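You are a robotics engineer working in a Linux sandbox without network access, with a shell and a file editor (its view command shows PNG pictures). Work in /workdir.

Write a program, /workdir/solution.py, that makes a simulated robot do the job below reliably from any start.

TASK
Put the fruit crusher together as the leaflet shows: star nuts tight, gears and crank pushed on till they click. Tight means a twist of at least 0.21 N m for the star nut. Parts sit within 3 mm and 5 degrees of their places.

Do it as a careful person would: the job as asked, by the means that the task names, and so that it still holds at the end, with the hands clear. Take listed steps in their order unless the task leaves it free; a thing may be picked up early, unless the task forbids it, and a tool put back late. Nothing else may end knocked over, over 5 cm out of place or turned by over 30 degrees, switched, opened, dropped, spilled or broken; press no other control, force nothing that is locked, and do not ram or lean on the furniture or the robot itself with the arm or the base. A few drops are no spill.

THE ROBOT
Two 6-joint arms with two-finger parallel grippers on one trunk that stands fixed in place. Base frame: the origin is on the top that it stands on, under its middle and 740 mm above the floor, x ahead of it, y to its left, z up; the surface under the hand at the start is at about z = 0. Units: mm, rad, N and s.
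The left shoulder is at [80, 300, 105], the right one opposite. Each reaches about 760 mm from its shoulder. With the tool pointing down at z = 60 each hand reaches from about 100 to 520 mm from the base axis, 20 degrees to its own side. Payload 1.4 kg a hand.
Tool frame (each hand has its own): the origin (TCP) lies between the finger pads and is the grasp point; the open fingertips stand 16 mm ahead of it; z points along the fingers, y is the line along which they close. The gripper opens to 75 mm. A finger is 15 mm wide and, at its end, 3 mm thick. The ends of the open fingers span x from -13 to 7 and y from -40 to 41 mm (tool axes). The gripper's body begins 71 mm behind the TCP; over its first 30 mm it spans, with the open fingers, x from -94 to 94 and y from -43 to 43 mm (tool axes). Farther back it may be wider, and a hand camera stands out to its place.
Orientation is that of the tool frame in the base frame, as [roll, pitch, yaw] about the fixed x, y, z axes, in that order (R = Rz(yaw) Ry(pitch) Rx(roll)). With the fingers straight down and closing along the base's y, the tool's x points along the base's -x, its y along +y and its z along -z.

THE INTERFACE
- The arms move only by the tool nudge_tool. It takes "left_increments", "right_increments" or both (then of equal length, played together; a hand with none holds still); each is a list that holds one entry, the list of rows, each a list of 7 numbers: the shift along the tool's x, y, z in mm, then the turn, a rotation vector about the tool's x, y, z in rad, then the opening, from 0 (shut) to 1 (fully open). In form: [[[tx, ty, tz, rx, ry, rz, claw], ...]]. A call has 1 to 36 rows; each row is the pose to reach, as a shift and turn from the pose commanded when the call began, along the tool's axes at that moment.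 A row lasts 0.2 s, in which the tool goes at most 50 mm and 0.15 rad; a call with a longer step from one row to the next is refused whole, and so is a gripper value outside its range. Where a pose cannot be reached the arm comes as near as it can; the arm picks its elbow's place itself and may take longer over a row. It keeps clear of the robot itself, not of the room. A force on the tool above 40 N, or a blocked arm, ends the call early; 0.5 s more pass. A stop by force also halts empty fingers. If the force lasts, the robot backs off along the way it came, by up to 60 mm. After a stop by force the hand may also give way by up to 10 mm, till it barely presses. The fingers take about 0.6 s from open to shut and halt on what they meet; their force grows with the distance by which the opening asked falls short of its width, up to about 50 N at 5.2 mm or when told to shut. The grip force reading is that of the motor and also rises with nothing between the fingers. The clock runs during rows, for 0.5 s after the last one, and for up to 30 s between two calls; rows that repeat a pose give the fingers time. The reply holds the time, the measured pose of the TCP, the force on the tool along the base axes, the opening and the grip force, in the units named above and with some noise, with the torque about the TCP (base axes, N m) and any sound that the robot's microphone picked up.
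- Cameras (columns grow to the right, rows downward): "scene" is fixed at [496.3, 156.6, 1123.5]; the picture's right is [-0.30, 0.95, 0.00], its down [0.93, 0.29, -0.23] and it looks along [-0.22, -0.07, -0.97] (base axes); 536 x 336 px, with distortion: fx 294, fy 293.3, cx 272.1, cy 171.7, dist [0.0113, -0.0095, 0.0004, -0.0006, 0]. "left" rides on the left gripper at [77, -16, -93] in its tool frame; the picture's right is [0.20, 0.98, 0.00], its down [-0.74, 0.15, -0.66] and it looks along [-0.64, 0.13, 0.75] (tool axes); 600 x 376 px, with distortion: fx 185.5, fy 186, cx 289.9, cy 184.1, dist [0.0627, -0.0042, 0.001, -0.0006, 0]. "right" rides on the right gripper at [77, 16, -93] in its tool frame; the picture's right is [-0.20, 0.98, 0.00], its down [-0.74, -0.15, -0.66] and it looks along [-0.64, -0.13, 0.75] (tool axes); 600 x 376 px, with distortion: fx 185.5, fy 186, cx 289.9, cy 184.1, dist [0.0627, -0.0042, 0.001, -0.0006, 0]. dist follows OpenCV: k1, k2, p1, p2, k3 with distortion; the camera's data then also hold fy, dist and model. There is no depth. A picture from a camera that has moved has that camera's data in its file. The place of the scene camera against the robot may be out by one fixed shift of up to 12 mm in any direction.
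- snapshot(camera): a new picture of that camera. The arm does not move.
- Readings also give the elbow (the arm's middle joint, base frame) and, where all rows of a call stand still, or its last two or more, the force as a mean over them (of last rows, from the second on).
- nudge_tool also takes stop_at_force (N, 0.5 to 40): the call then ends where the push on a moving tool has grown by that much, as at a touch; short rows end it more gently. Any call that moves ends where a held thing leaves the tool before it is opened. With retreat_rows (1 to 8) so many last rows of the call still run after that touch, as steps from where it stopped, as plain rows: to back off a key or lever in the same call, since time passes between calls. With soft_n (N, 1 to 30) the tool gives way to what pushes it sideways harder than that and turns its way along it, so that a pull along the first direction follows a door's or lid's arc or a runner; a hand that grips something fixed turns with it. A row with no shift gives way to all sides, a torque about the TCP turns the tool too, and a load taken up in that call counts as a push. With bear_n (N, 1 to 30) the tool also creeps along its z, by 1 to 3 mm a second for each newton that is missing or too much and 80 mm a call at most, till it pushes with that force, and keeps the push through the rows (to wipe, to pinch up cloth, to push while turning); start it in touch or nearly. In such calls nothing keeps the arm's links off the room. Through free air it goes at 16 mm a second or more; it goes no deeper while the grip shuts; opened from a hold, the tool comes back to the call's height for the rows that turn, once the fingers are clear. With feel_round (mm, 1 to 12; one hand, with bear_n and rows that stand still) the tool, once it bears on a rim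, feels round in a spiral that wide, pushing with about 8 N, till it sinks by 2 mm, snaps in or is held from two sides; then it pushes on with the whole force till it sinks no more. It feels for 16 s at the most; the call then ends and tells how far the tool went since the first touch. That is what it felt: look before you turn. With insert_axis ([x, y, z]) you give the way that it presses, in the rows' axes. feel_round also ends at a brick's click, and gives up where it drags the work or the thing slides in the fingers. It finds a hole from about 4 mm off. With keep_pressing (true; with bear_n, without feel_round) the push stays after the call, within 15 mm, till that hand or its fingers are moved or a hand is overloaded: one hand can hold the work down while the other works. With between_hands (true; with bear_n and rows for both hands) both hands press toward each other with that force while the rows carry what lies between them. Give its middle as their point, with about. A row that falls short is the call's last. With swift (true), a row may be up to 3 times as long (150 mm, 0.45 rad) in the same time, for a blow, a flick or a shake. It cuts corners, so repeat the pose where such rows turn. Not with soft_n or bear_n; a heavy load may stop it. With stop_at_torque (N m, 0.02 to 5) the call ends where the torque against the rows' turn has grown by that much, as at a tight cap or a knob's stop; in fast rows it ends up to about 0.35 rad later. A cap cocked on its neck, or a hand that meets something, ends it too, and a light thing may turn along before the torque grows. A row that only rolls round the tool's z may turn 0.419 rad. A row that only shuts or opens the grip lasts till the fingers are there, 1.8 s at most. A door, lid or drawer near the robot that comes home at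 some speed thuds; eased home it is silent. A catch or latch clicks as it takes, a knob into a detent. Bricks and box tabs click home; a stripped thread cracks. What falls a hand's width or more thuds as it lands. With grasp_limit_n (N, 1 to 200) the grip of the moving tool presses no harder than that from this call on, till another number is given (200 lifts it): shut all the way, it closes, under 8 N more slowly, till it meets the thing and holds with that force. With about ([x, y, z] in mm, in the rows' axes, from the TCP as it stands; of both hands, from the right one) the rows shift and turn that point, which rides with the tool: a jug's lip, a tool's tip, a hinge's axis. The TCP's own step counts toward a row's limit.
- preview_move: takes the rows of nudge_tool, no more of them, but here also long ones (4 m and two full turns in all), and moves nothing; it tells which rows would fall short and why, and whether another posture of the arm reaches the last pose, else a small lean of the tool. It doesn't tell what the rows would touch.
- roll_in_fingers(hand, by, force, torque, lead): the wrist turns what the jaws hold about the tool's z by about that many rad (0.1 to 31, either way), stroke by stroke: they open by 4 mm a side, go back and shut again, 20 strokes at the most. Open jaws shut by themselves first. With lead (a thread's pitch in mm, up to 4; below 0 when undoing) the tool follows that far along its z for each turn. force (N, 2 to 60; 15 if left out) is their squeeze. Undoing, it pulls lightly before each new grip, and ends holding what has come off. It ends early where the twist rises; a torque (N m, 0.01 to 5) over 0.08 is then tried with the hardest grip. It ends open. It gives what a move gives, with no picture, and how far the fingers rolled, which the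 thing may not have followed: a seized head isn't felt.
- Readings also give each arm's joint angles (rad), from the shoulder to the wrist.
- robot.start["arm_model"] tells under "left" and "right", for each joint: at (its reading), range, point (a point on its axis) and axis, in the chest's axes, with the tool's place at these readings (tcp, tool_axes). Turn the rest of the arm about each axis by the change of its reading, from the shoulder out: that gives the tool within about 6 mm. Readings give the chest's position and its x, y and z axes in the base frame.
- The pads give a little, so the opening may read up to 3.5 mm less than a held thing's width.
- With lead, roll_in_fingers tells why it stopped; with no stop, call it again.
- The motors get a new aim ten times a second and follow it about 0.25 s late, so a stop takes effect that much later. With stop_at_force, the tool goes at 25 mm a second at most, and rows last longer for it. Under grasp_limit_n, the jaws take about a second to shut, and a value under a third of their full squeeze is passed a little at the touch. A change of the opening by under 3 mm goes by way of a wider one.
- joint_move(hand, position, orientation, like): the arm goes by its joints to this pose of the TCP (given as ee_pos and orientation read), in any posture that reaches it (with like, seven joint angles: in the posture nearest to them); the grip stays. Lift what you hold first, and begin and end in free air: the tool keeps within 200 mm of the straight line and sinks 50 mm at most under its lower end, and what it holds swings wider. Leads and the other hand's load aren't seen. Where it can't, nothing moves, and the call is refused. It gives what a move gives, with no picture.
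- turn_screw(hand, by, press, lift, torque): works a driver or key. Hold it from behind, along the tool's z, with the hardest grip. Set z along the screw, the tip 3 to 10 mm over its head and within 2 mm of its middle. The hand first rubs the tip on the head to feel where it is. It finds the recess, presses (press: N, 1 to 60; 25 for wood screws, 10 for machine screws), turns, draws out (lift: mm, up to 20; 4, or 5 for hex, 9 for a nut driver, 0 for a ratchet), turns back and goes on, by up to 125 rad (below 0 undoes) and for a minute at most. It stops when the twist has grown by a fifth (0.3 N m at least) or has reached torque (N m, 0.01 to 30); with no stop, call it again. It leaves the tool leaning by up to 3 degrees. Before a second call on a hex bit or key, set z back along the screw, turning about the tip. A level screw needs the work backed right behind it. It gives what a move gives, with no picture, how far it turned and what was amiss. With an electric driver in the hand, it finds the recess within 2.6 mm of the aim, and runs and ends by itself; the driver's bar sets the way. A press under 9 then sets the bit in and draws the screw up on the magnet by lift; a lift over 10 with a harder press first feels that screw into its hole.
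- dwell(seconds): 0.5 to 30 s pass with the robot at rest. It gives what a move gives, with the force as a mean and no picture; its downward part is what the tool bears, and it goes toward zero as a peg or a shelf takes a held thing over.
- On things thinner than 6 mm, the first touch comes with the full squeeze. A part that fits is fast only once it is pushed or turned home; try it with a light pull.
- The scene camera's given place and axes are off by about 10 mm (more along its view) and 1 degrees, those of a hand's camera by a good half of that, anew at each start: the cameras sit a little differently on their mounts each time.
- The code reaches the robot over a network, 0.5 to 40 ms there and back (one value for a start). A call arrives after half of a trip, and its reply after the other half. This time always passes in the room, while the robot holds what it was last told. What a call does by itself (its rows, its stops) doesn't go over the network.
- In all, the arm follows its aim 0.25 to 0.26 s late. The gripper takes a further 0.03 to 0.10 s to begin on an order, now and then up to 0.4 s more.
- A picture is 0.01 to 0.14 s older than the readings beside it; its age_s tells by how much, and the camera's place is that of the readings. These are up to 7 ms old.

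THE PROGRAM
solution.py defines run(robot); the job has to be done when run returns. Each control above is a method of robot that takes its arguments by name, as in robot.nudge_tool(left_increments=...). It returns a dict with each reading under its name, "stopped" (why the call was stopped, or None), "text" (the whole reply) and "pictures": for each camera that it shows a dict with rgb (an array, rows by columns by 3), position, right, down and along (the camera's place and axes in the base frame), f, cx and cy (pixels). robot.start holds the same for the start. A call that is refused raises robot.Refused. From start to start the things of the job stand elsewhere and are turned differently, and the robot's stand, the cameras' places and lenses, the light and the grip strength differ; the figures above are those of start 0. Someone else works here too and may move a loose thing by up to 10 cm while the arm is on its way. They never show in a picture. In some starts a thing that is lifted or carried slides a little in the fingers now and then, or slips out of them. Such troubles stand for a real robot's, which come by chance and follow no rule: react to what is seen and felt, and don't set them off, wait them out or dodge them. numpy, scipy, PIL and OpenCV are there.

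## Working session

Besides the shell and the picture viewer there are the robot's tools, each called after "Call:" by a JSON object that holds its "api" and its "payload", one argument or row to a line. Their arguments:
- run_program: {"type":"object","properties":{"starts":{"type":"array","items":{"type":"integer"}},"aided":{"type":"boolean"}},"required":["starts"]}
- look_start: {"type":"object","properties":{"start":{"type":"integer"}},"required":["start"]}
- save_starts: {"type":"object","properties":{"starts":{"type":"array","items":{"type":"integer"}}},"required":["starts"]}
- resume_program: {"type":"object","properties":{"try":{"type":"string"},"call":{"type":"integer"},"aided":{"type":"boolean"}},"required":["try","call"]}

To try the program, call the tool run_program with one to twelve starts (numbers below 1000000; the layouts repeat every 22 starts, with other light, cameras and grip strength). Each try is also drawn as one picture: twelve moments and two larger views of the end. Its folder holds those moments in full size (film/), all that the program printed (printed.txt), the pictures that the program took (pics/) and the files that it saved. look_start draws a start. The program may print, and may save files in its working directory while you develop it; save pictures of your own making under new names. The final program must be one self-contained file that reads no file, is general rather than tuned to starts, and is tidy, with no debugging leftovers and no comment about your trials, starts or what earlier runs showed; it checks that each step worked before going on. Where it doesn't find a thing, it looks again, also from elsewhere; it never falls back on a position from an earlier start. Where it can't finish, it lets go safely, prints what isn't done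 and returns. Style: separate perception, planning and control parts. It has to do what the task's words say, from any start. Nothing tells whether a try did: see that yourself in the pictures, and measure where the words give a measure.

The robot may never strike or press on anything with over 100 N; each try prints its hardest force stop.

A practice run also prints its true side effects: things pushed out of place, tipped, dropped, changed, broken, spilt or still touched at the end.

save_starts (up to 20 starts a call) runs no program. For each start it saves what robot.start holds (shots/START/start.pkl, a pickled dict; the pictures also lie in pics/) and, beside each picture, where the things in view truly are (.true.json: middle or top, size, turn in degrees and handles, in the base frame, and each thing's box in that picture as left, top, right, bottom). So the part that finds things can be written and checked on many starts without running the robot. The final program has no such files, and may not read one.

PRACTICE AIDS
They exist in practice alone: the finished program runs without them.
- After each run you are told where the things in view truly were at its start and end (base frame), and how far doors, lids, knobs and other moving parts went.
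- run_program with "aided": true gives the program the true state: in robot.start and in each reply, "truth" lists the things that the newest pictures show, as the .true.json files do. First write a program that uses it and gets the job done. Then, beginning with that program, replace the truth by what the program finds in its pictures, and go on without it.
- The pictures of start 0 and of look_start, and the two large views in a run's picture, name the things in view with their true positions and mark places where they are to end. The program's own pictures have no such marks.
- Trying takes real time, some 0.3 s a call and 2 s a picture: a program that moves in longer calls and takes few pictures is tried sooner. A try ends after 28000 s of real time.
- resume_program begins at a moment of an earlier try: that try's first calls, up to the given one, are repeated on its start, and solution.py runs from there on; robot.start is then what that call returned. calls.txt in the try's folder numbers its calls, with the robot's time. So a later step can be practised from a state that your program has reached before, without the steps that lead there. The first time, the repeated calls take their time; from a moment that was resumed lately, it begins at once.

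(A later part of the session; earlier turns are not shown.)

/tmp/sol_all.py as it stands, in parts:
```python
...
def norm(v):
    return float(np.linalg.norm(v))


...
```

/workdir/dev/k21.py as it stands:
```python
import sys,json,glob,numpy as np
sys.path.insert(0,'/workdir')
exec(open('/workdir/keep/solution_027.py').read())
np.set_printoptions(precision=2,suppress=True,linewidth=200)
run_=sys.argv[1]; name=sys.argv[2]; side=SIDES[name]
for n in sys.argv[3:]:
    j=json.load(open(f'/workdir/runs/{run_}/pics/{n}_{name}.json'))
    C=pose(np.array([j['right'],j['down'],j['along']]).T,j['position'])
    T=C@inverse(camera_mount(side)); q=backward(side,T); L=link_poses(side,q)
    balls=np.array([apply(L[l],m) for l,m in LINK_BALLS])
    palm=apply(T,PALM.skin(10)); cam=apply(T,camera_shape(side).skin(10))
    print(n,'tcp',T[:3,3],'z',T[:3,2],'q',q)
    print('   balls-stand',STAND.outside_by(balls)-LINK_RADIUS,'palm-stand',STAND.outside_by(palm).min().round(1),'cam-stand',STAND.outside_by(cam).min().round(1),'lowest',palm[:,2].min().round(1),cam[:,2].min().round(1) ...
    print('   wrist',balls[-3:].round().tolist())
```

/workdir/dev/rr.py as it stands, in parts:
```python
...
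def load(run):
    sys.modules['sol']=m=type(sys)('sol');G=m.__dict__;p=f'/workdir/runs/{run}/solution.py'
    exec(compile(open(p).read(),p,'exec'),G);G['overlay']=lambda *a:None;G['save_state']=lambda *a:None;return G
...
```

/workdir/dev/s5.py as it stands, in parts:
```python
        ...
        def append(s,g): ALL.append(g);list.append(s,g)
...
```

Call:
{"api": "run_program", "payload": {
  "starts": [90,93,94,96,100,101,102,103,105,107,43,65],
  "aided": false
}}

```text
start 90: the program ran to its end; ended at 1492 s after 698 calls; force stops 0; side effects: none; picture: runs/031_start90/film.png
truly, at the start (base frame, mm): pulp dish middle [250.0, -40.0, 30.0], turned 90.0 degrees; bearing middle [525.0, 55.0, 9.0], turned -83.0 degrees; bearing middle [468.0, -293.0, 29.0], turned 92.0 degrees; bearing middle [469.0, -133.0, 29.0], turned 162.0 degrees; bearing middle [149.0, 2.0, 17.0], turned 162.0 degrees; long-shafted roller middle [214.0, 309.0, 32.0], turned 0.0 degrees; short-shafted roller middle [299.0, 300.0, 32.0], turned 0.0 degrees; hopper middle [264.0, -275.0, 46.0], turned -121.0 degrees; white gear middle [375.0, -48.0, 22.0], turned 53.0 degrees; black gear middle [501.0, 210.0, 20.0], turned -117.0 degrees; crank middle [467.0, 448.0, 43.0], turned 152.0 degrees; star nut middle [357.0, 468.0, 24.0], turned 48.0 degrees; star nut middle [132.0, 511.0, 12.0], turned 166.0 degrees; crusher board middle [330.0, 120.0, 13.0], turned 90.0 degrees; crusher frame middle [290.0, 110.0, 70.0], turned 90.0 degrees
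truly, at the end (base frame, mm): bearing middle [267.0, 166.0, 99.0], turned -90.0 degrees; bearing middle [311.0, 166.0, 99.0], turned -90.0 degrees; long-shafted roller middle [310.0, 128.0, 95.0], turned 0.0 degrees; short-shafted roller middle [267.0, 118.0, 95.0], turned 0.0 degrees; hopper middle [288.0, 111.0, 151.0], turned -90.0 degrees; white gear middle [310.0, 186.0, 95.0], turned -180.0 degrees; black gear middle [266.0, 186.0, 95.0], turned 0.0 degrees; crank middle [310.0, 232.0, 67.0], turned -2.0 degrees; star nut middle [384.0, 110.0, 131.0], turned 5.0 degrees; star nut middle [194.0, 110.0, 131.0], turned -120.0 degrees; crusher frame middle [289.0, 110.0, 70.0], turned 90.0 degrees; crusher board middle [330.0, 120.0, 13.0], turned 90.0 degrees
the white roller does not sit right
the white roller does not sit right
The fruit crusher is put together.

start 93: the program ran to its end; ended at 1260 s after 571 calls; force stops 0; side effects: none; picture: runs/031_start93/film.png
truly, at the start (base frame, mm): pulp dish middle [250.0, -140.0, 30.0], turned 90.0 degrees; bearing middle [458.0, -20.0, 29.0], turned -25.0 degrees; bearing middle [491.0, -373.0, 29.0], turned -24.0 degrees; bearing middle [483.0, -163.0, 29.0], turned -105.0 degrees; bearing middle [410.0, -163.0, 29.0], turned -175.0 degrees; long-shafted roller middle [214.0, 209.0, 32.0], turned 0.0 degrees; short-shafted roller middle [299.0, 199.0, 32.0], turned 0.0 degrees; hopper middle [301.0, -384.0, 46.0], turned -11.0 degrees; white gear middle [502.0, 149.0, 20.0], turned -66.0 degrees; black gear middle [515.0, 317.0, 16.0], turned 102.0 degrees; crank middle [364.0, 204.0, 38.0], turned 73.0 degrees; star nut middle [474.0, 259.0, 24.0], turned 80.0 degrees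; star nut middle [228.0, 422.0, 24.0], turned 73.0 degrees; crusher board middle [330.0, 20.0, 13.0], turned 90.0 degrees; crusher frame middle [290.0, 10.0, 70.0], turned 90.0 degrees; pink straining cloth middle [399.0, 729.0, 13.0], its own corners [[316.0, 848.0, 1.0], [301.0, 629.0, 2.0], [470.0, 603.0, 2.0], [475.0, 837.0, 1.0]], 37% lying open
truly, at the end (base frame, mm): bearing middle [268.0, 65.0, 99.0], turned -90.0 degrees; bearing middle [312.0, 65.0, 99.0], turned -90.0 degrees; long-shafted roller middle [311.0, 27.0, 95.0], turned 0.0 degrees; short-shafted roller middle [267.0, 18.0, 95.0], turned 0.0 degrees; hopper middle [290.0, 10.0, 151.0], turned 90.0 degrees; white gear middle [311.0, 85.0, 95.0], turned 0.0 degrees; black gear middle [268.0, 86.0, 95.0], turned 180.0 degrees; crank middle [311.0, 131.0, 67.0], turned -3.0 degrees; star nut middle [195.0, 10.0, 131.0], turned 89.0 degrees; star nut middle [385.0, 9.0, 131.0], turned -93.0 degrees; pink straining cloth middle [399.0, 729.0, 13.0], its own corners [[316.0, 848.0, 1.0], [301.0, 629.0, 2.0], [470.0, 603.0, 2.0], [475.0, 837.0, 1.0]], 37% lying open
The fruit crusher is put together.

start 94: the program ran to its end; ended at 1305 s after 641 calls; force stops 0; side effects: none; picture: runs/031_start94/film.png
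truly, at the start (base frame, mm): pulp dish middle [250.0, -40.0, 30.0], turned 90.0 degrees; bearing middle [460.0, -165.0, 29.0], turned -142.0 degrees; bearing middle [349.0, 4.0, 29.0], turned 62.0 degrees; bearing middle [524.0, -46.0, 9.0], turned 134.0 degrees; bearing middle [468.0, -243.0, 29.0], turned 32.0 degrees; long-shafted roller middle [214.0, 309.0, 32.0], turned 0.0 degrees; short-shafted roller middle [299.0, 300.0, 32.0], turned 0.0 degrees; hopper middle [309.0, -216.0, 46.0], turned 2.0 degrees; white gear middle [376.0, 310.0, 22.0], turned 115.0 degrees; black gear middle [143.0, 432.0, 16.0], turned -36.0 degrees; crank middle [446.0, 304.0, 38.0], turned -83.0 degrees; star nut middle [466.0, 522.0, 24.0], turned -78.0 degrees; star nut middle [353.0, 572.0, 15.0], turned 21.0 degrees; crusher board middle [330.0, 120.0, 13.0], turned 90.0 degrees; crusher frame middle [290.0, 110.0, 70.0], turned 90.0 degrees
truly, at the end (base frame, mm): pulp dish middle [289.0, 111.0, 38.0], turned 92.0 degrees; bearing middle [268.0, 166.0, 99.0], turned -90.0 degrees; bearing middle [312.0, 166.0, 99.0], turned 90.0 degrees; long-shafted roller middle [312.0, 128.0, 95.0], turned -180.0 degrees; short-shafted roller middle [267.0, 118.0, 95.0], turned 0.0 degrees; hopper middle [291.0, 110.0, 151.0], turned 90.0 degrees; white gear middle [312.0, 186.0, 95.0], turned -180.0 degrees; black gear middle [267.0, 186.0, 95.0], turned 0.0 degrees; crank middle [313.0, 232.0, 67.0], turned -1.0 degrees; star nut middle [195.0, 110.0, 131.0], turned -40.0 degrees; star nut middle [385.0, 110.0, 131.0], turned -111.0 degrees; crusher frame middle [290.0, 110.0, 70.0], turned 90.0 degrees; crusher board middle [330.0, 120.0, 13.0], turned 90.0 degrees
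the bearing has left the fingers
the bearing lies 6 mm and 1 degrees from where it did
The fruit crusher is put together.

start 96: the program ran to its end; ended at 1224 s after 568 calls; force stops 0; side effects: none; picture: runs/031_start96/film.png
truly, at the start (base frame, mm): pulp dish middle [250.0, -140.0, 30.0], turned 90.0 degrees; bearing middle [511.0, -234.0, 17.0], turned -153.0 degrees; bearing middle [432.0, 34.0, 29.0], turned -42.0 degrees; bearing middle [525.0, -306.0, 17.0], turned -5.0 degrees; bearing middle [473.0, -315.0, 29.0], turned 145.0 degrees; long-shafted roller middle [214.0, 209.0, 32.0], turned 0.0 degrees; short-shafted roller middle [299.0, 200.0, 32.0], turned 0.0 degrees; hopper middle [265.0, -321.0, 46.0], turned 76.0 degrees; white gear middle [420.0, 245.0, 22.0], turned -125.0 degrees; black gear middle [492.0, 275.0, 22.0], turned -64.0 degrees; crank middle [405.0, 322.0, 38.0], turned -9.0 degrees; star nut middle [295.0, 401.0, 24.0], turned -44.0 degrees; star nut middle [205.0, 430.0, 24.0], turned -154.0 degrees; crusher board middle [330.0, 20.0, 13.0], turned 90.0 degrees; crusher frame middle [290.0, 10.0, 70.0], turned 90.0 degrees; pink straining cloth middle [399.0, 729.0, 13.0], its own corners [[316.0, 848.0, 1.0], [301.0, 629.0, 2.0], [470.0, 603.0, 2.0], [475.0, 837.0, 1.0]], 37% lying open
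truly, at the end (base frame, mm): bearing middle [268.0, 66.0, 99.0], turned -90.0 degrees; bearing middle [312.0, 66.0, 99.0], turned 90.0 degrees; long-shafted roller middle [311.0, 29.0, 95.0], turned -180.0 degrees; short-shafted roller middle [267.0, 18.0, 95.0], turned 0.0 degrees; hopper middle [290.0, 10.0, 151.0], turned 90.0 degrees; white gear middle [311.0, 87.0, 95.0], turned 0.0 degrees; black gear middle [267.0, 86.0, 95.0], turned 0.0 degrees; crank middle [312.0, 133.0, 67.0], turned -1.0 degrees; star nut middle [385.0, 10.0, 131.0], turned -142.0 degrees; star nut middle [195.0, 10.0, 131.0], turned -35.0 degrees; pink straining cloth middle [399.0, 729.0, 13.0], its own corners [[316.0, 848.0, 1.0], [301.0, 629.0, 2.0], [470.0, 603.0, 2.0], [475.0, 837.0, 1.0]], 37% lying open; crusher frame middle [290.0, 10.0, 70.0], turned 90.0 degrees
the white roller does not sit right
The fruit crusher is put together.

start 100: the program ran to its end; ended at 939 s after 432 calls; force stops 0; side effects: none; picture: runs/031_start100/film.png
truly, at the start (base frame, mm): pulp dish middle [250.0, -140.0, 30.0], turned 90.0 degrees; bearing middle [485.0, -236.0, 29.0], turned -3.0 degrees; bearing middle [494.0, -93.0, 29.0], turned -154.0 degrees; bearing middle [484.0, -308.0, 29.0], turned 105.0 degrees; bearing middle [135.0, 35.0, 17.0], turned 61.0 degrees; long-shafted roller middle [214.0, 209.0, 32.0], turned 0.0 degrees; short-shafted roller middle [299.0, 200.0, 32.0], turned 0.0 degrees; hopper middle [258.0, -324.0, 46.0], turned 103.0 degrees; white gear middle [461.0, 14.0, 22.0], turned -137.0 degrees; black gear middle [472.0, 281.0, 22.0], turned 71.0 degrees; crank middle [450.0, 139.0, 38.0], turned -53.0 degrees; star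 nut middle [229.0, 430.0, 24.0], turned -179.0 degrees; star nut middle [132.0, 170.0, 12.0], turned -108.0 degrees; crusher board middle [330.0, 20.0, 13.0], turned 90.0 degrees; crusher frame middle [290.0, 10.0, 70.0], turned 90.0 degrees; pink straining cloth middle [399.0, 729.0, 13.0], its own corners [[316.0, 848.0, 1.0], [301.0, 629.0, 2.0], [470.0, 603.0, 2.0], [475.0, 837.0, 1.0]], 37% lying open
truly, at the end (base frame, mm): bearing middle [312.0, -46.0, 99.0], turned -90.0 degrees; bearing middle [267.0, -46.0, 99.0], turned -90.0 degrees; long-shafted roller middle [312.0, 29.0, 95.0], turned 0.0 degrees; short-shafted roller middle [268.0, 20.0, 95.0], turned 0.0 degrees; hopper middle [290.0, 11.0, 151.0], turned -90.0 degrees; white gear middle [461.0, 14.0, 22.0], turned -137.0 degrees; black gear middle [472.0, 281.0, 22.0], turned 71.0 degrees; crank middle [450.0, 139.0, 38.0], turned -53.0 degrees; star nut middle [195.0, 10.0, 131.0], turned 139.0 degrees; star nut middle [385.0, 10.0, 139.0], turned 163.0 degrees; pink straining cloth middle [399.0, 729.0, 13.0], its own corners [[316.0, 848.0, 1.0], [301.0, 629.0, 2.0], [470.0, 603.0, 2.0], [475.0, 837.0, 1.0]], 37% lying open
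the right hand does not get round the hopper
the right arm cannot reach that far
the right arm cannot reach that far
the right arm cannot reach that far
the right arm cannot reach that far
the right arm cannot reach that far
the right arm cannot reach that far
the right arm cannot reach that far
the right arm cannot reach that far
the right arm cannot reach that far
the right arm cannot reach that far
the right arm cannot reach that far
the right arm cannot reach that far
Not done: star nut, white gear, black gear, crank

start 101: the program ran to its end; ended at 1312 s after 614 calls; force stops 0; side effects: none; picture: runs/031_start101/film.png
truly, at the start (base frame, mm): pulp dish middle [250.0, -40.0, 30.0], turned 90.0 degrees; bearing middle [325.0, -284.0, 29.0], turned 112.0 degrees; bearing middle [429.0, -53.0, 29.0], turned 167.0 degrees; bearing middle [367.0, -87.0, 29.0], turned 150.0 degrees; bearing middle [437.0, 37.0, 29.0], turned -105.0 degrees; long-shafted roller middle [214.0, 309.0, 32.0], turned 0.0 degrees; short-shafted roller middle [299.0, 300.0, 32.0], turned 0.0 degrees; hopper middle [280.0, -190.0, 46.0], turned 90.0 degrees; white gear middle [489.0, 108.0, 22.0], turned -39.0 degrees; black gear middle [403.0, 270.0, 22.0], turned -129.0 degrees; crank middle [318.0, 506.0, 38.0], turned -41.0 degrees; star nut middle [480.0, 213.0, 24.0], turned -137.0 degrees; star nut middle [166.0, 440.0, 24.0], turned 21.0 degrees; crusher board middle [330.0, 120.0, 13.0], turned 90.0 degrees; crusher frame middle [290.0, 110.0, 70.0], turned 90.0 degrees
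truly, at the end (base frame, mm): pulp dish middle [290.0, 111.0, 38.0], turned 91.0 degrees; bearing middle [312.0, 166.0, 99.0], turned -90.0 degrees; bearing middle [268.0, 166.0, 99.0], turned -90.0 degrees; long-shafted roller middle [312.0, 128.0, 95.0], turned 0.0 degrees; short-shafted roller middle [268.0, 119.0, 95.0], turned 0.0 degrees; hopper middle [290.0, 111.0, 151.0], turned 90.0 degrees; white gear middle [312.0, 186.0, 95.0], turned 180.0 degrees; black gear middle [268.0, 186.0, 95.0], turned 0.0 degrees; crank middle [319.0, 232.0, 68.0], turned 0.0 degrees; star nut middle [195.0, 110.0, 131.0], turned -40.0 degrees; star nut middle [385.0, 111.0, 131.0], turned 59.0 degrees; crusher frame middle [290.0, 110.0, 70.0], turned 90.0 degrees; crusher board middle [330.0, 120.0, 13.0], turned 90.0 degrees
the left arm cannot reach that far
The fruit crusher is put together.

start 102: the program ran to its end; ended at 1148 s after 535 calls; force stops 0; side effects: none; picture: runs/031_start102/film.png
truly, at the start (base frame, mm): pulp dish middle [250.0, -40.0, 30.0], turned 90.0 degrees; bearing middle [511.0, -18.0, 17.0], turned 92.0 degrees; bearing middle [382.0, -27.0, 29.0], turned 52.0 degrees; bearing middle [142.0, 7.0, 9.0], turned -130.0 degrees; bearing middle [488.0, -277.0, 29.0], turned -54.0 degrees; long-shafted roller middle [214.0, 309.0, 32.0], turned 0.0 degrees; short-shafted roller middle [299.0, 300.0, 32.0], turned 0.0 degrees; hopper middle [348.0, -281.0, 46.0], turned -172.0 degrees; white gear middle [369.0, 435.0, 22.0], turned 1.0 degrees; black gear middle [484.0, 157.0, 22.0], turned -24.0 degrees; crank middle [121.0, 478.0, 11.0], turned -112.0 degrees; star nut middle [360.0, 315.0, 24.0], turned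 -129.0 degrees; star nut middle [438.0, 392.0, 24.0], turned -104.0 degrees; crusher board middle [330.0, 120.0, 13.0], turned 90.0 degrees; crusher frame middle [290.0, 110.0, 70.0], turned 90.0 degrees
truly, at the end (base frame, mm): pulp dish middle [291.0, 110.0, 38.0], turned 89.0 degrees; bearing middle [268.0, 166.0, 99.0], turned 90.0 degrees; bearing middle [312.0, 166.0, 99.0], turned 90.0 degrees; long-shafted roller middle [311.0, 128.0, 95.0], turned 0.0 degrees; short-shafted roller middle [268.0, 118.0, 95.0], turned 0.0 degrees; hopper middle [291.0, 110.0, 151.0], turned -90.0 degrees; white gear middle [311.0, 186.0, 95.0], turned 0.0 degrees; black gear middle [268.0, 186.0, 95.0], turned 180.0 degrees; crank middle [312.0, 232.0, 67.0], turned -3.0 degrees; star nut middle [195.0, 110.0, 131.0], turned -38.0 degrees; star nut middle [385.0, 110.0, 131.0], turned -110.0 degrees; crusher frame middle [290.0, 110.0, 70.0], turned 90.0 degrees; crusher board middle [330.0, 120.0, 13.0], turned 90.0 degrees
The fruit crusher is put together.

start 103: the program ran to its end; ended at 1149 s after 540 calls; force stops 0; side effects: none; picture: runs/031_start103/film.png
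truly, at the start (base frame, mm): pulp dish middle [317.0, -144.0, 30.0], turned -79.0 degrees; bearing middle [519.0, -72.0, 17.0], turned 56.0 degrees; bearing middle [483.0, -284.0, 29.0], turned -18.0 degrees; bearing middle [514.0, -204.0, 17.0], turned -70.0 degrees; bearing middle [455.0, 45.0, 29.0], turned -121.0 degrees; long-shafted roller middle [214.0, 209.0, 32.0], turned 0.0 degrees; short-shafted roller middle [299.0, 199.0, 32.0], turned 0.0 degrees; hopper middle [296.0, -352.0, 46.0], turned 22.0 degrees; white gear middle [386.0, 162.0, 22.0], turned 135.0 degrees; black gear middle [486.0, 223.0, 22.0], turned -154.0 degrees; crank middle [206.0, 472.0, 17.0], turned 14.0 degrees; star nut middle [333.0, 415.0, 24.0], turned 38.0 degrees; star nut middle [471.0, 334.0, 24.0], turned -179.0 degrees; crusher board middle [330.0, 20.0, 13.0], turned 90.0 degrees; crusher frame middle [290.0, 10.0, 70.0], turned 90.0 degrees; pink straining cloth middle [399.0, 729.0, 13.0], its own corners [[316.0, 848.0, 1.0], [301.0, 629.0, 2.0], [470.0, 603.0, 2.0], [475.0, 837.0, 1.0]], 37% lying open
truly, at the end (base frame, mm): bearing middle [267.0, 65.0, 99.0], turned -90.0 degrees; bearing middle [311.0, 66.0, 99.0], turned -90.0 degrees; long-shafted roller middle [311.0, 27.0, 95.0], turned 0.0 degrees; short-shafted roller middle [267.0, 18.0, 95.0], turned 0.0 degrees; hopper middle [289.0, 11.0, 151.0], turned 90.0 degrees; white gear middle [311.0, 85.0, 95.0], turned 180.0 degrees; black gear middle [268.0, 86.0, 95.0], turned 0.0 degrees; crank middle [311.0, 131.0, 67.0], turned -11.0 degrees; star nut middle [195.0, 10.0, 131.0], turned -154.0 degrees; star nut middle [385.0, 10.0, 131.0], turned 84.0 degrees; pink straining cloth middle [399.0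, 729.0, 13.0], its own corners [[316.0, 848.0, 1.0], [301.0, 629.0, 2.0], [470.0, 603.0, 2.0], [475.0, 837.0, 1.0]], 37% lying open; crusher frame middle [290.0, 10.0, 70.0], turned 90.0 degrees
The fruit crusher is put together.

start 105: the program ran to its end; ended at 1237 s after 584 calls; force stops 0; side effects: none; picture: runs/031_start105/film.png
truly, at the start (base frame, mm): pulp dish middle [329.0, -133.0, 30.0], turned 85.0 degrees; bearing middle [472.0, -82.0, 29.0], turned -170.0 degrees; bearing middle [202.0, -171.0, 29.0], turned -121.0 degrees; bearing middle [480.0, -292.0, 29.0], turned 64.0 degrees; bearing middle [525.0, -232.0, 9.0], turned -169.0 degrees; long-shafted roller middle [214.0, 209.0, 32.0], turned 0.0 degrees; short-shafted roller middle [299.0, 200.0, 32.0], turned 0.0 degrees; hopper middle [271.0, -350.0, 46.0], turned 132.0 degrees; white gear middle [511.0, 125.0, 17.0], turned 9.0 degrees; black gear middle [447.0, 100.0, 22.0], turned -107.0 degrees; crank middle [434.0, 189.0, 38.0], turned 168.0 degrees; star nut middle [206.0, 413.0, 24.0], turned 19.0 degrees; star nut middle [386.0, 270.0, 24.0], turned 159.0 degrees; crusher board middle [330.0, 20.0, 13.0], turned 90.0 degrees; crusher frame middle [290.0, 10.0, 70.0], turned 90.0 degrees; pink straining cloth middle [399.0, 729.0, 13.0], its own corners [[316.0, 848.0, 1.0], [301.0, 629.0, 2.0], [470.0, 603.0, 2.0], [475.0, 837.0, 1.0]], 37% lying open
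truly, at the end (base frame, mm): pulp dish middle [289.0, 10.0, 38.0], turned 91.0 degrees; bearing middle [268.0, 66.0, 99.0], turned -90.0 degrees; bearing middle [312.0, 66.0, 99.0], turned -90.0 degrees; long-shafted roller middle [311.0, 28.0, 95.0], turned 0.0 degrees; short-shafted roller middle [267.0, 18.0, 95.0], turned 0.0 degrees; hopper middle [289.0, 9.0, 151.0], turned -90.0 degrees; white gear middle [311.0, 86.0, 95.0], turned -180.0 degrees; black gear middle [268.0, 86.0, 95.0], turned 0.0 degrees; crank middle [311.0, 132.0, 67.0], turned -2.0 degrees; star nut middle [195.0, 10.0, 131.0], turned 144.0 degrees; star nut middle [385.0, 10.0, 131.0], turned 127.0 degrees; pink straining cloth middle [399.0, 729.0, 13.0], its own corners [[316.0, 848.0, 1.0], [301.0, 629.0, 2.0], [470.0, 603.0, 2.0], [475.0, 837.0, 1.0]], 37% lying open
The fruit crusher is put together.

start 107: the program ran to its end; ended at 1288 s after 564 calls; force stops 0; side effects: none; picture: runs/031_start107/film.png
truly, at the start (base frame, mm): pulp dish middle [193.0, -141.0, 30.0], turned 77.0 degrees; bearing middle [349.0, -128.0, 29.0], turned 40.0 degrees; bearing middle [458.0, -159.0, 29.0], turned -51.0 degrees; bearing middle [398.0, -123.0, 29.0], turned 120.0 degrees; bearing middle [533.0, 208.0, 9.0], turned 63.0 degrees; long-shafted roller middle [214.0, 209.0, 32.0], turned 0.0 degrees; short-shafted roller middle [299.0, 200.0, 32.0], turned 0.0 degrees; hopper middle [247.0, -383.0, 46.0], turned 6.0 degrees; white gear middle [459.0, 295.0, 22.0], turned -3.0 degrees; black gear middle [494.0, 401.0, 22.0], turned -100.0 degrees; crank middle [140.0, 213.0, 26.0], turned 65.0 degrees; star nut middle [377.0, 435.0, 24.0], turned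 87.0 degrees; star nut middle [358.0, 250.0, 24.0], turned -76.0 degrees; crusher board middle [330.0, 20.0, 13.0], turned 90.0 degrees; crusher frame middle [290.0, 10.0, 70.0], turned 90.0 degrees; pink straining cloth middle [399.0, 729.0, 13.0], its own corners [[316.0, 848.0, 1.0], [301.0, 629.0, 2.0], [470.0, 603.0, 2.0], [475.0, 837.0, 1.0]], 37% lying open
truly, at the end (base frame, mm): pulp dish middle [291.0, 8.0, 38.0], turned 89.0 degrees; bearing middle [312.0, 66.0, 99.0], turned -90.0 degrees; bearing middle [268.0, 66.0, 99.0], turned 90.0 degrees; long-shafted roller middle [312.0, 28.0, 95.0], turned 0.0 degrees; short-shafted roller middle [268.0, 18.0, 95.0], turned 0.0 degrees; hopper middle [291.0, 9.0, 151.0], turned 90.0 degrees; white gear middle [312.0, 86.0, 95.0], turned 180.0 degrees; black gear middle [268.0, 86.0, 95.0], turned 0.0 degrees; crank middle [313.0, 132.0, 67.0], turned -3.0 degrees; star nut middle [385.0, 10.0, 131.0], turned -27.0 degrees; star nut middle [195.0, 10.0, 131.0], turned 140.0 degrees; pink straining cloth middle [399.0, 729.0, 13.0], its own corners [[316.0, 848.0, 1.0], [301.0, 629.0, 2.0], [470.0, 603.0, 2.0], [475.0, 837.0, 1.0]], 37% lying open
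The fruit crusher is put together.

start 43: the program ran to its end; ended at 2517 s after 919 calls; force stops 0; side effects: none; picture: runs/031_start43/film.png
truly, at the start (base frame, mm): pulp dish middle [200.0, -351.0, 30.0], turned 117.0 degrees; bearing middle [446.0, -17.0, 29.0], turned -166.0 degrees; bearing middle [472.0, -178.0, 29.0], turned 30.0 degrees; bearing middle [143.0, -87.0, 17.0], turned -78.0 degrees; bearing middle [338.0, -424.0, 29.0], turned -161.0 degrees; long-shafted roller middle [214.0, 159.0, 32.0], turned 0.0 degrees; short-shafted roller middle [299.0, 149.0, 32.0], turned 0.0 degrees; hopper middle [442.0, -443.0, 46.0], turned 176.0 degrees; white gear middle [471.0, 311.0, 22.0], turned 104.0 degrees; black gear middle [504.0, -118.0, 18.0], turned 75.0 degrees; crank middle [507.0, 139.0, 26.0], turned -92.0 degrees; star nut middle [116.0, 178.0, 12.0], turned -120.0 degrees; star nut middle [197.0, 410.0, 12.0], turned -136.0 degrees; crusher frame middle [290.0, -40.0, 70.0], turned 90.0 degrees; crusher board middle [330.0, -30.0, 13.0], turned 90.0 degrees; pink straining cloth middle [399.0, 679.0, 13.0], its own corners [[316.0, 798.0, 1.0], [301.0, 579.0, 2.0], [470.0, 553.0, 2.0], [475.0, 787.0, 1.0]], 37% lying open
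truly, at the end (base frame, mm): bearing middle [268.0, 16.0, 99.0], turned 90.0 degrees; bearing middle [312.0, 16.0, 99.0], turned 90.0 degrees; long-shafted roller middle [312.0, -20.0, 95.0], turned 0.0 degrees; short-shafted roller middle [268.0, -29.0, 95.0], turned 0.0 degrees; hopper middle [291.0, -41.0, 151.0], turned -90.0 degrees; white gear middle [471.0, 311.0, 22.0], turned 104.0 degrees; black gear middle [505.0, -118.0, 18.0], turned 75.0 degrees; crank middle [507.0, 139.0, 26.0], turned -92.0 degrees; star nut middle [215.0, 172.0, 25.0], turned -35.0 degrees; star nut middle [195.0, -40.0, 131.0], turned 65.0 degrees; pink straining cloth middle [399.0, 679.0, 13.0], its own corners [[316.0, 798.0, 1.0], [301.0, 579.0, 2.0], [470.0, 553.0, 2.0], [475.0, 787.0, 1.0]], 37% lying open; crusher frame middle [290.0, -40.0, 70.0], turned 90.0 degrees
the star nut is not where it was
the star nut is nowhere to be seen
the star nut is nowhere to be seen
the star nut is nowhere to be seen
the star nut is not where it was
the star nut is nowhere to be seen
the star nut is nowhere to be seen
the star nut is nowhere to be seen
the star nut is nowhere to be seen
the star nut is nowhere to be seen
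the star nut is nowhere to be seen
the star nut is nowhere to be seen
Not done: star nut, white gear, black gear, crank

start 65: the program ran to its end; ended at 1644 s after 746 calls; force stops 0; side effects: none; picture: runs/031_start65/film.png
truly, at the start (base frame, mm): pulp dish middle [200.0, -351.0, 30.0], turned 117.0 degrees; bearing middle [446.0, -17.0, 29.0], turned -166.0 degrees; bearing middle [472.0, -178.0, 29.0], turned 30.0 degrees; bearing middle [143.0, -87.0, 17.0], turned -78.0 degrees; bearing middle [338.0, -424.0, 29.0], turned -161.0 degrees; long-shafted roller middle [214.0, 159.0, 32.0], turned 0.0 degrees; short-shafted roller middle [299.0, 149.0, 32.0], turned 0.0 degrees; hopper middle [442.0, -443.0, 46.0], turned 176.0 degrees; white gear middle [471.0, 311.0, 22.0], turned 104.0 degrees; black gear middle [504.0, -118.0, 18.0], turned 75.0 degrees; crank middle [507.0, 139.0, 26.0], turned -92.0 degrees; star nut middle [116.0, 178.0, 12.0], turned -120.0 degrees; star nut middle [197.0, 410.0, 12.0], turned -136.0 degrees; crusher frame middle [290.0, -40.0, 70.0], turned 90.0 degrees; crusher board middle [330.0, -30.0, 13.0], turned 90.0 degrees; pink straining cloth middle [399.0, 679.0, 13.0], its own corners [[316.0, 798.0, 1.0], [301.0, 579.0, 2.0], [470.0, 553.0, 2.0], [475.0, 787.0, 1.0]], 37% lying open
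truly, at the end (base frame, mm): long-shafted roller middle [312.0, -22.0, 95.0], turned 0.0 degrees; short-shafted roller middle [268.0, -32.0, 95.0], turned 0.0 degrees; hopper middle [289.0, -40.0, 151.0], turned -91.0 degrees; white gear middle [312.0, 36.0, 95.0], turned 0.0 degrees; black gear middle [268.0, 36.0, 95.0], turned 0.0 degrees; crank middle [312.0, 82.0, 67.0], turned -2.0 degrees; star nut middle [385.0, -40.0, 131.0], turned -127.0 degrees; star nut middle [195.0, -40.0, 131.0], turned -173.0 degrees; pink straining cloth middle [399.0, 679.0, 13.0], its own corners [[316.0, 798.0, 1.0], [301.0, 579.0, 2.0], [470.0, 553.0, 2.0], [475.0, 787.0, 1.0]], 37% lying open; crusher frame middle [290.0, -40.0, 70.0], turned 90.0 degrees
the right hand does not get round the star nut
the star nut is not where it was
the black gear left a gap of 31 mm between the fingers
The fruit crusher is put together.
```

```bash
cd /workdir/runs/031_start100; tail -32 calls.txt | tr '\n' ';'; ls pics | grep png | tail -8 | tr '\n' ' '; cd /workdir/dev; export OMP_NUM_THREADS=1 OPENBLAS_NUM_THREADS=1; python k21.py 031_start100 right $(ls ../runs/031_start100/pics | grep right.png | tail -4 | cut -c1-3) | grep tcp
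cd /workdir/runs/031_start43; python - <<'EOF'
import cv2,glob,numpy as np,json
ims=[]
for f in sorted(glob.glob('pics/*t.png'),key=lambda f:int(f[5:].split('_')[0])):
    n=int(f[5:].split('_')[0])
    if n<420: continue
    j=json.load(open(f[:-3]+'json')); p=np.array(j['position']); d=np.array([215,172,30])-p
    R=np.array([j['right'],j['down'],j['along']]); c=R@d
    if c[2]>0 and np.linalg.norm(d)<230 and abs(c[0]/c[2])<1.2 and abs(c[1]/c[2])<.85 and len(ims)<20:
        u,v=j['cx']+j['f']*c[0]/c[2],j['cy']+j['f']*c[1]/c[2]
        im=cv2.imread(f); im=((im/255.)**.6*255).astype(np.uint8)
        im=cv2.resize(cv2.getRectSubPix(im,(120,120),(float(u),float(v))),None,fx=2.2,fy=2.2,interpolation=cv2.INTER_CUBIC)
        cv2.putText(im,f[5:-4],(3,14),0,.5,(0,255,255),1); ims.append(im)
while len(ims)%5: ims.append(ims[0]*0)
cv2.imwrite('/workdir/dev/o21.png',np.vstack([np.hstack(ims[i:i+5]) for i in range(0,len(ims),5)]))
EOF
```

```text
401 885.9 s nudge_tool;402 888.2 s nudge_tool;403 889.1 s nudge_tool;404 890.0 s nudge_tool;405 891.0 s nudge_tool;406 892.7 s nudge_tool;407 894.9 s nudge_tool;408 895.6 s nudge_tool;409 897.0 s nudge_tool;410 899.3 s nudge_tool;411 900.2 s nudge_tool;412 901.7 s nudge_tool;413 903.9 s nudge_tool;414 904.8 s nudge_tool;415 906.1 s nudge_tool;416 906.8 s nudge_tool;417 908.8 s nudge_tool;418 910.5 s nudge_tool;419 917.8 s nudge_tool;420 918.5 s nudge_tool;421 919.9 s nudge_tool;422 921.4 s nudge_tool;423 922.8 s nudge_tool;424 924.3 s nudge_tool;425 926.0 s nudge_tool;426 927.3 s nudge_tool;427 928.9 s nudge_tool;428 930.4 s nudge_tool;429 932.0 s nudge_tool;430 933.7 s nudge_tool;431 935.3 s nudge_tool;432 938.8 s nudge_tool;374_right.png 416_right.png 421_left.png 425_left.png 430_left.png 433_left.png 435_left.png 437_right.png 371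 tcp [193.03  19.81 194.69] z [ 0.06  0.21 -0.98] q [ 1.28  0.21  1.31  1.4   1.56 -0.97]
374 tcp [196.37  18.6  166.79] z [ 0.02  0.06 -1.  ] q [ 1.27  0.34  1.26  1.48  1.57 -0.96]
416 tcp [194.76  17.4  186.22] z [ 0.03  0.1  -0.99] q [ 1.3   0.17  1.4   1.47  1.57 -1.74]
437 tcp [425.24 -76.85 137.66] z [ 0.55  0.67 -0.51] q [0.35 0.01 2.1  0.06 1.12 0.28]
```

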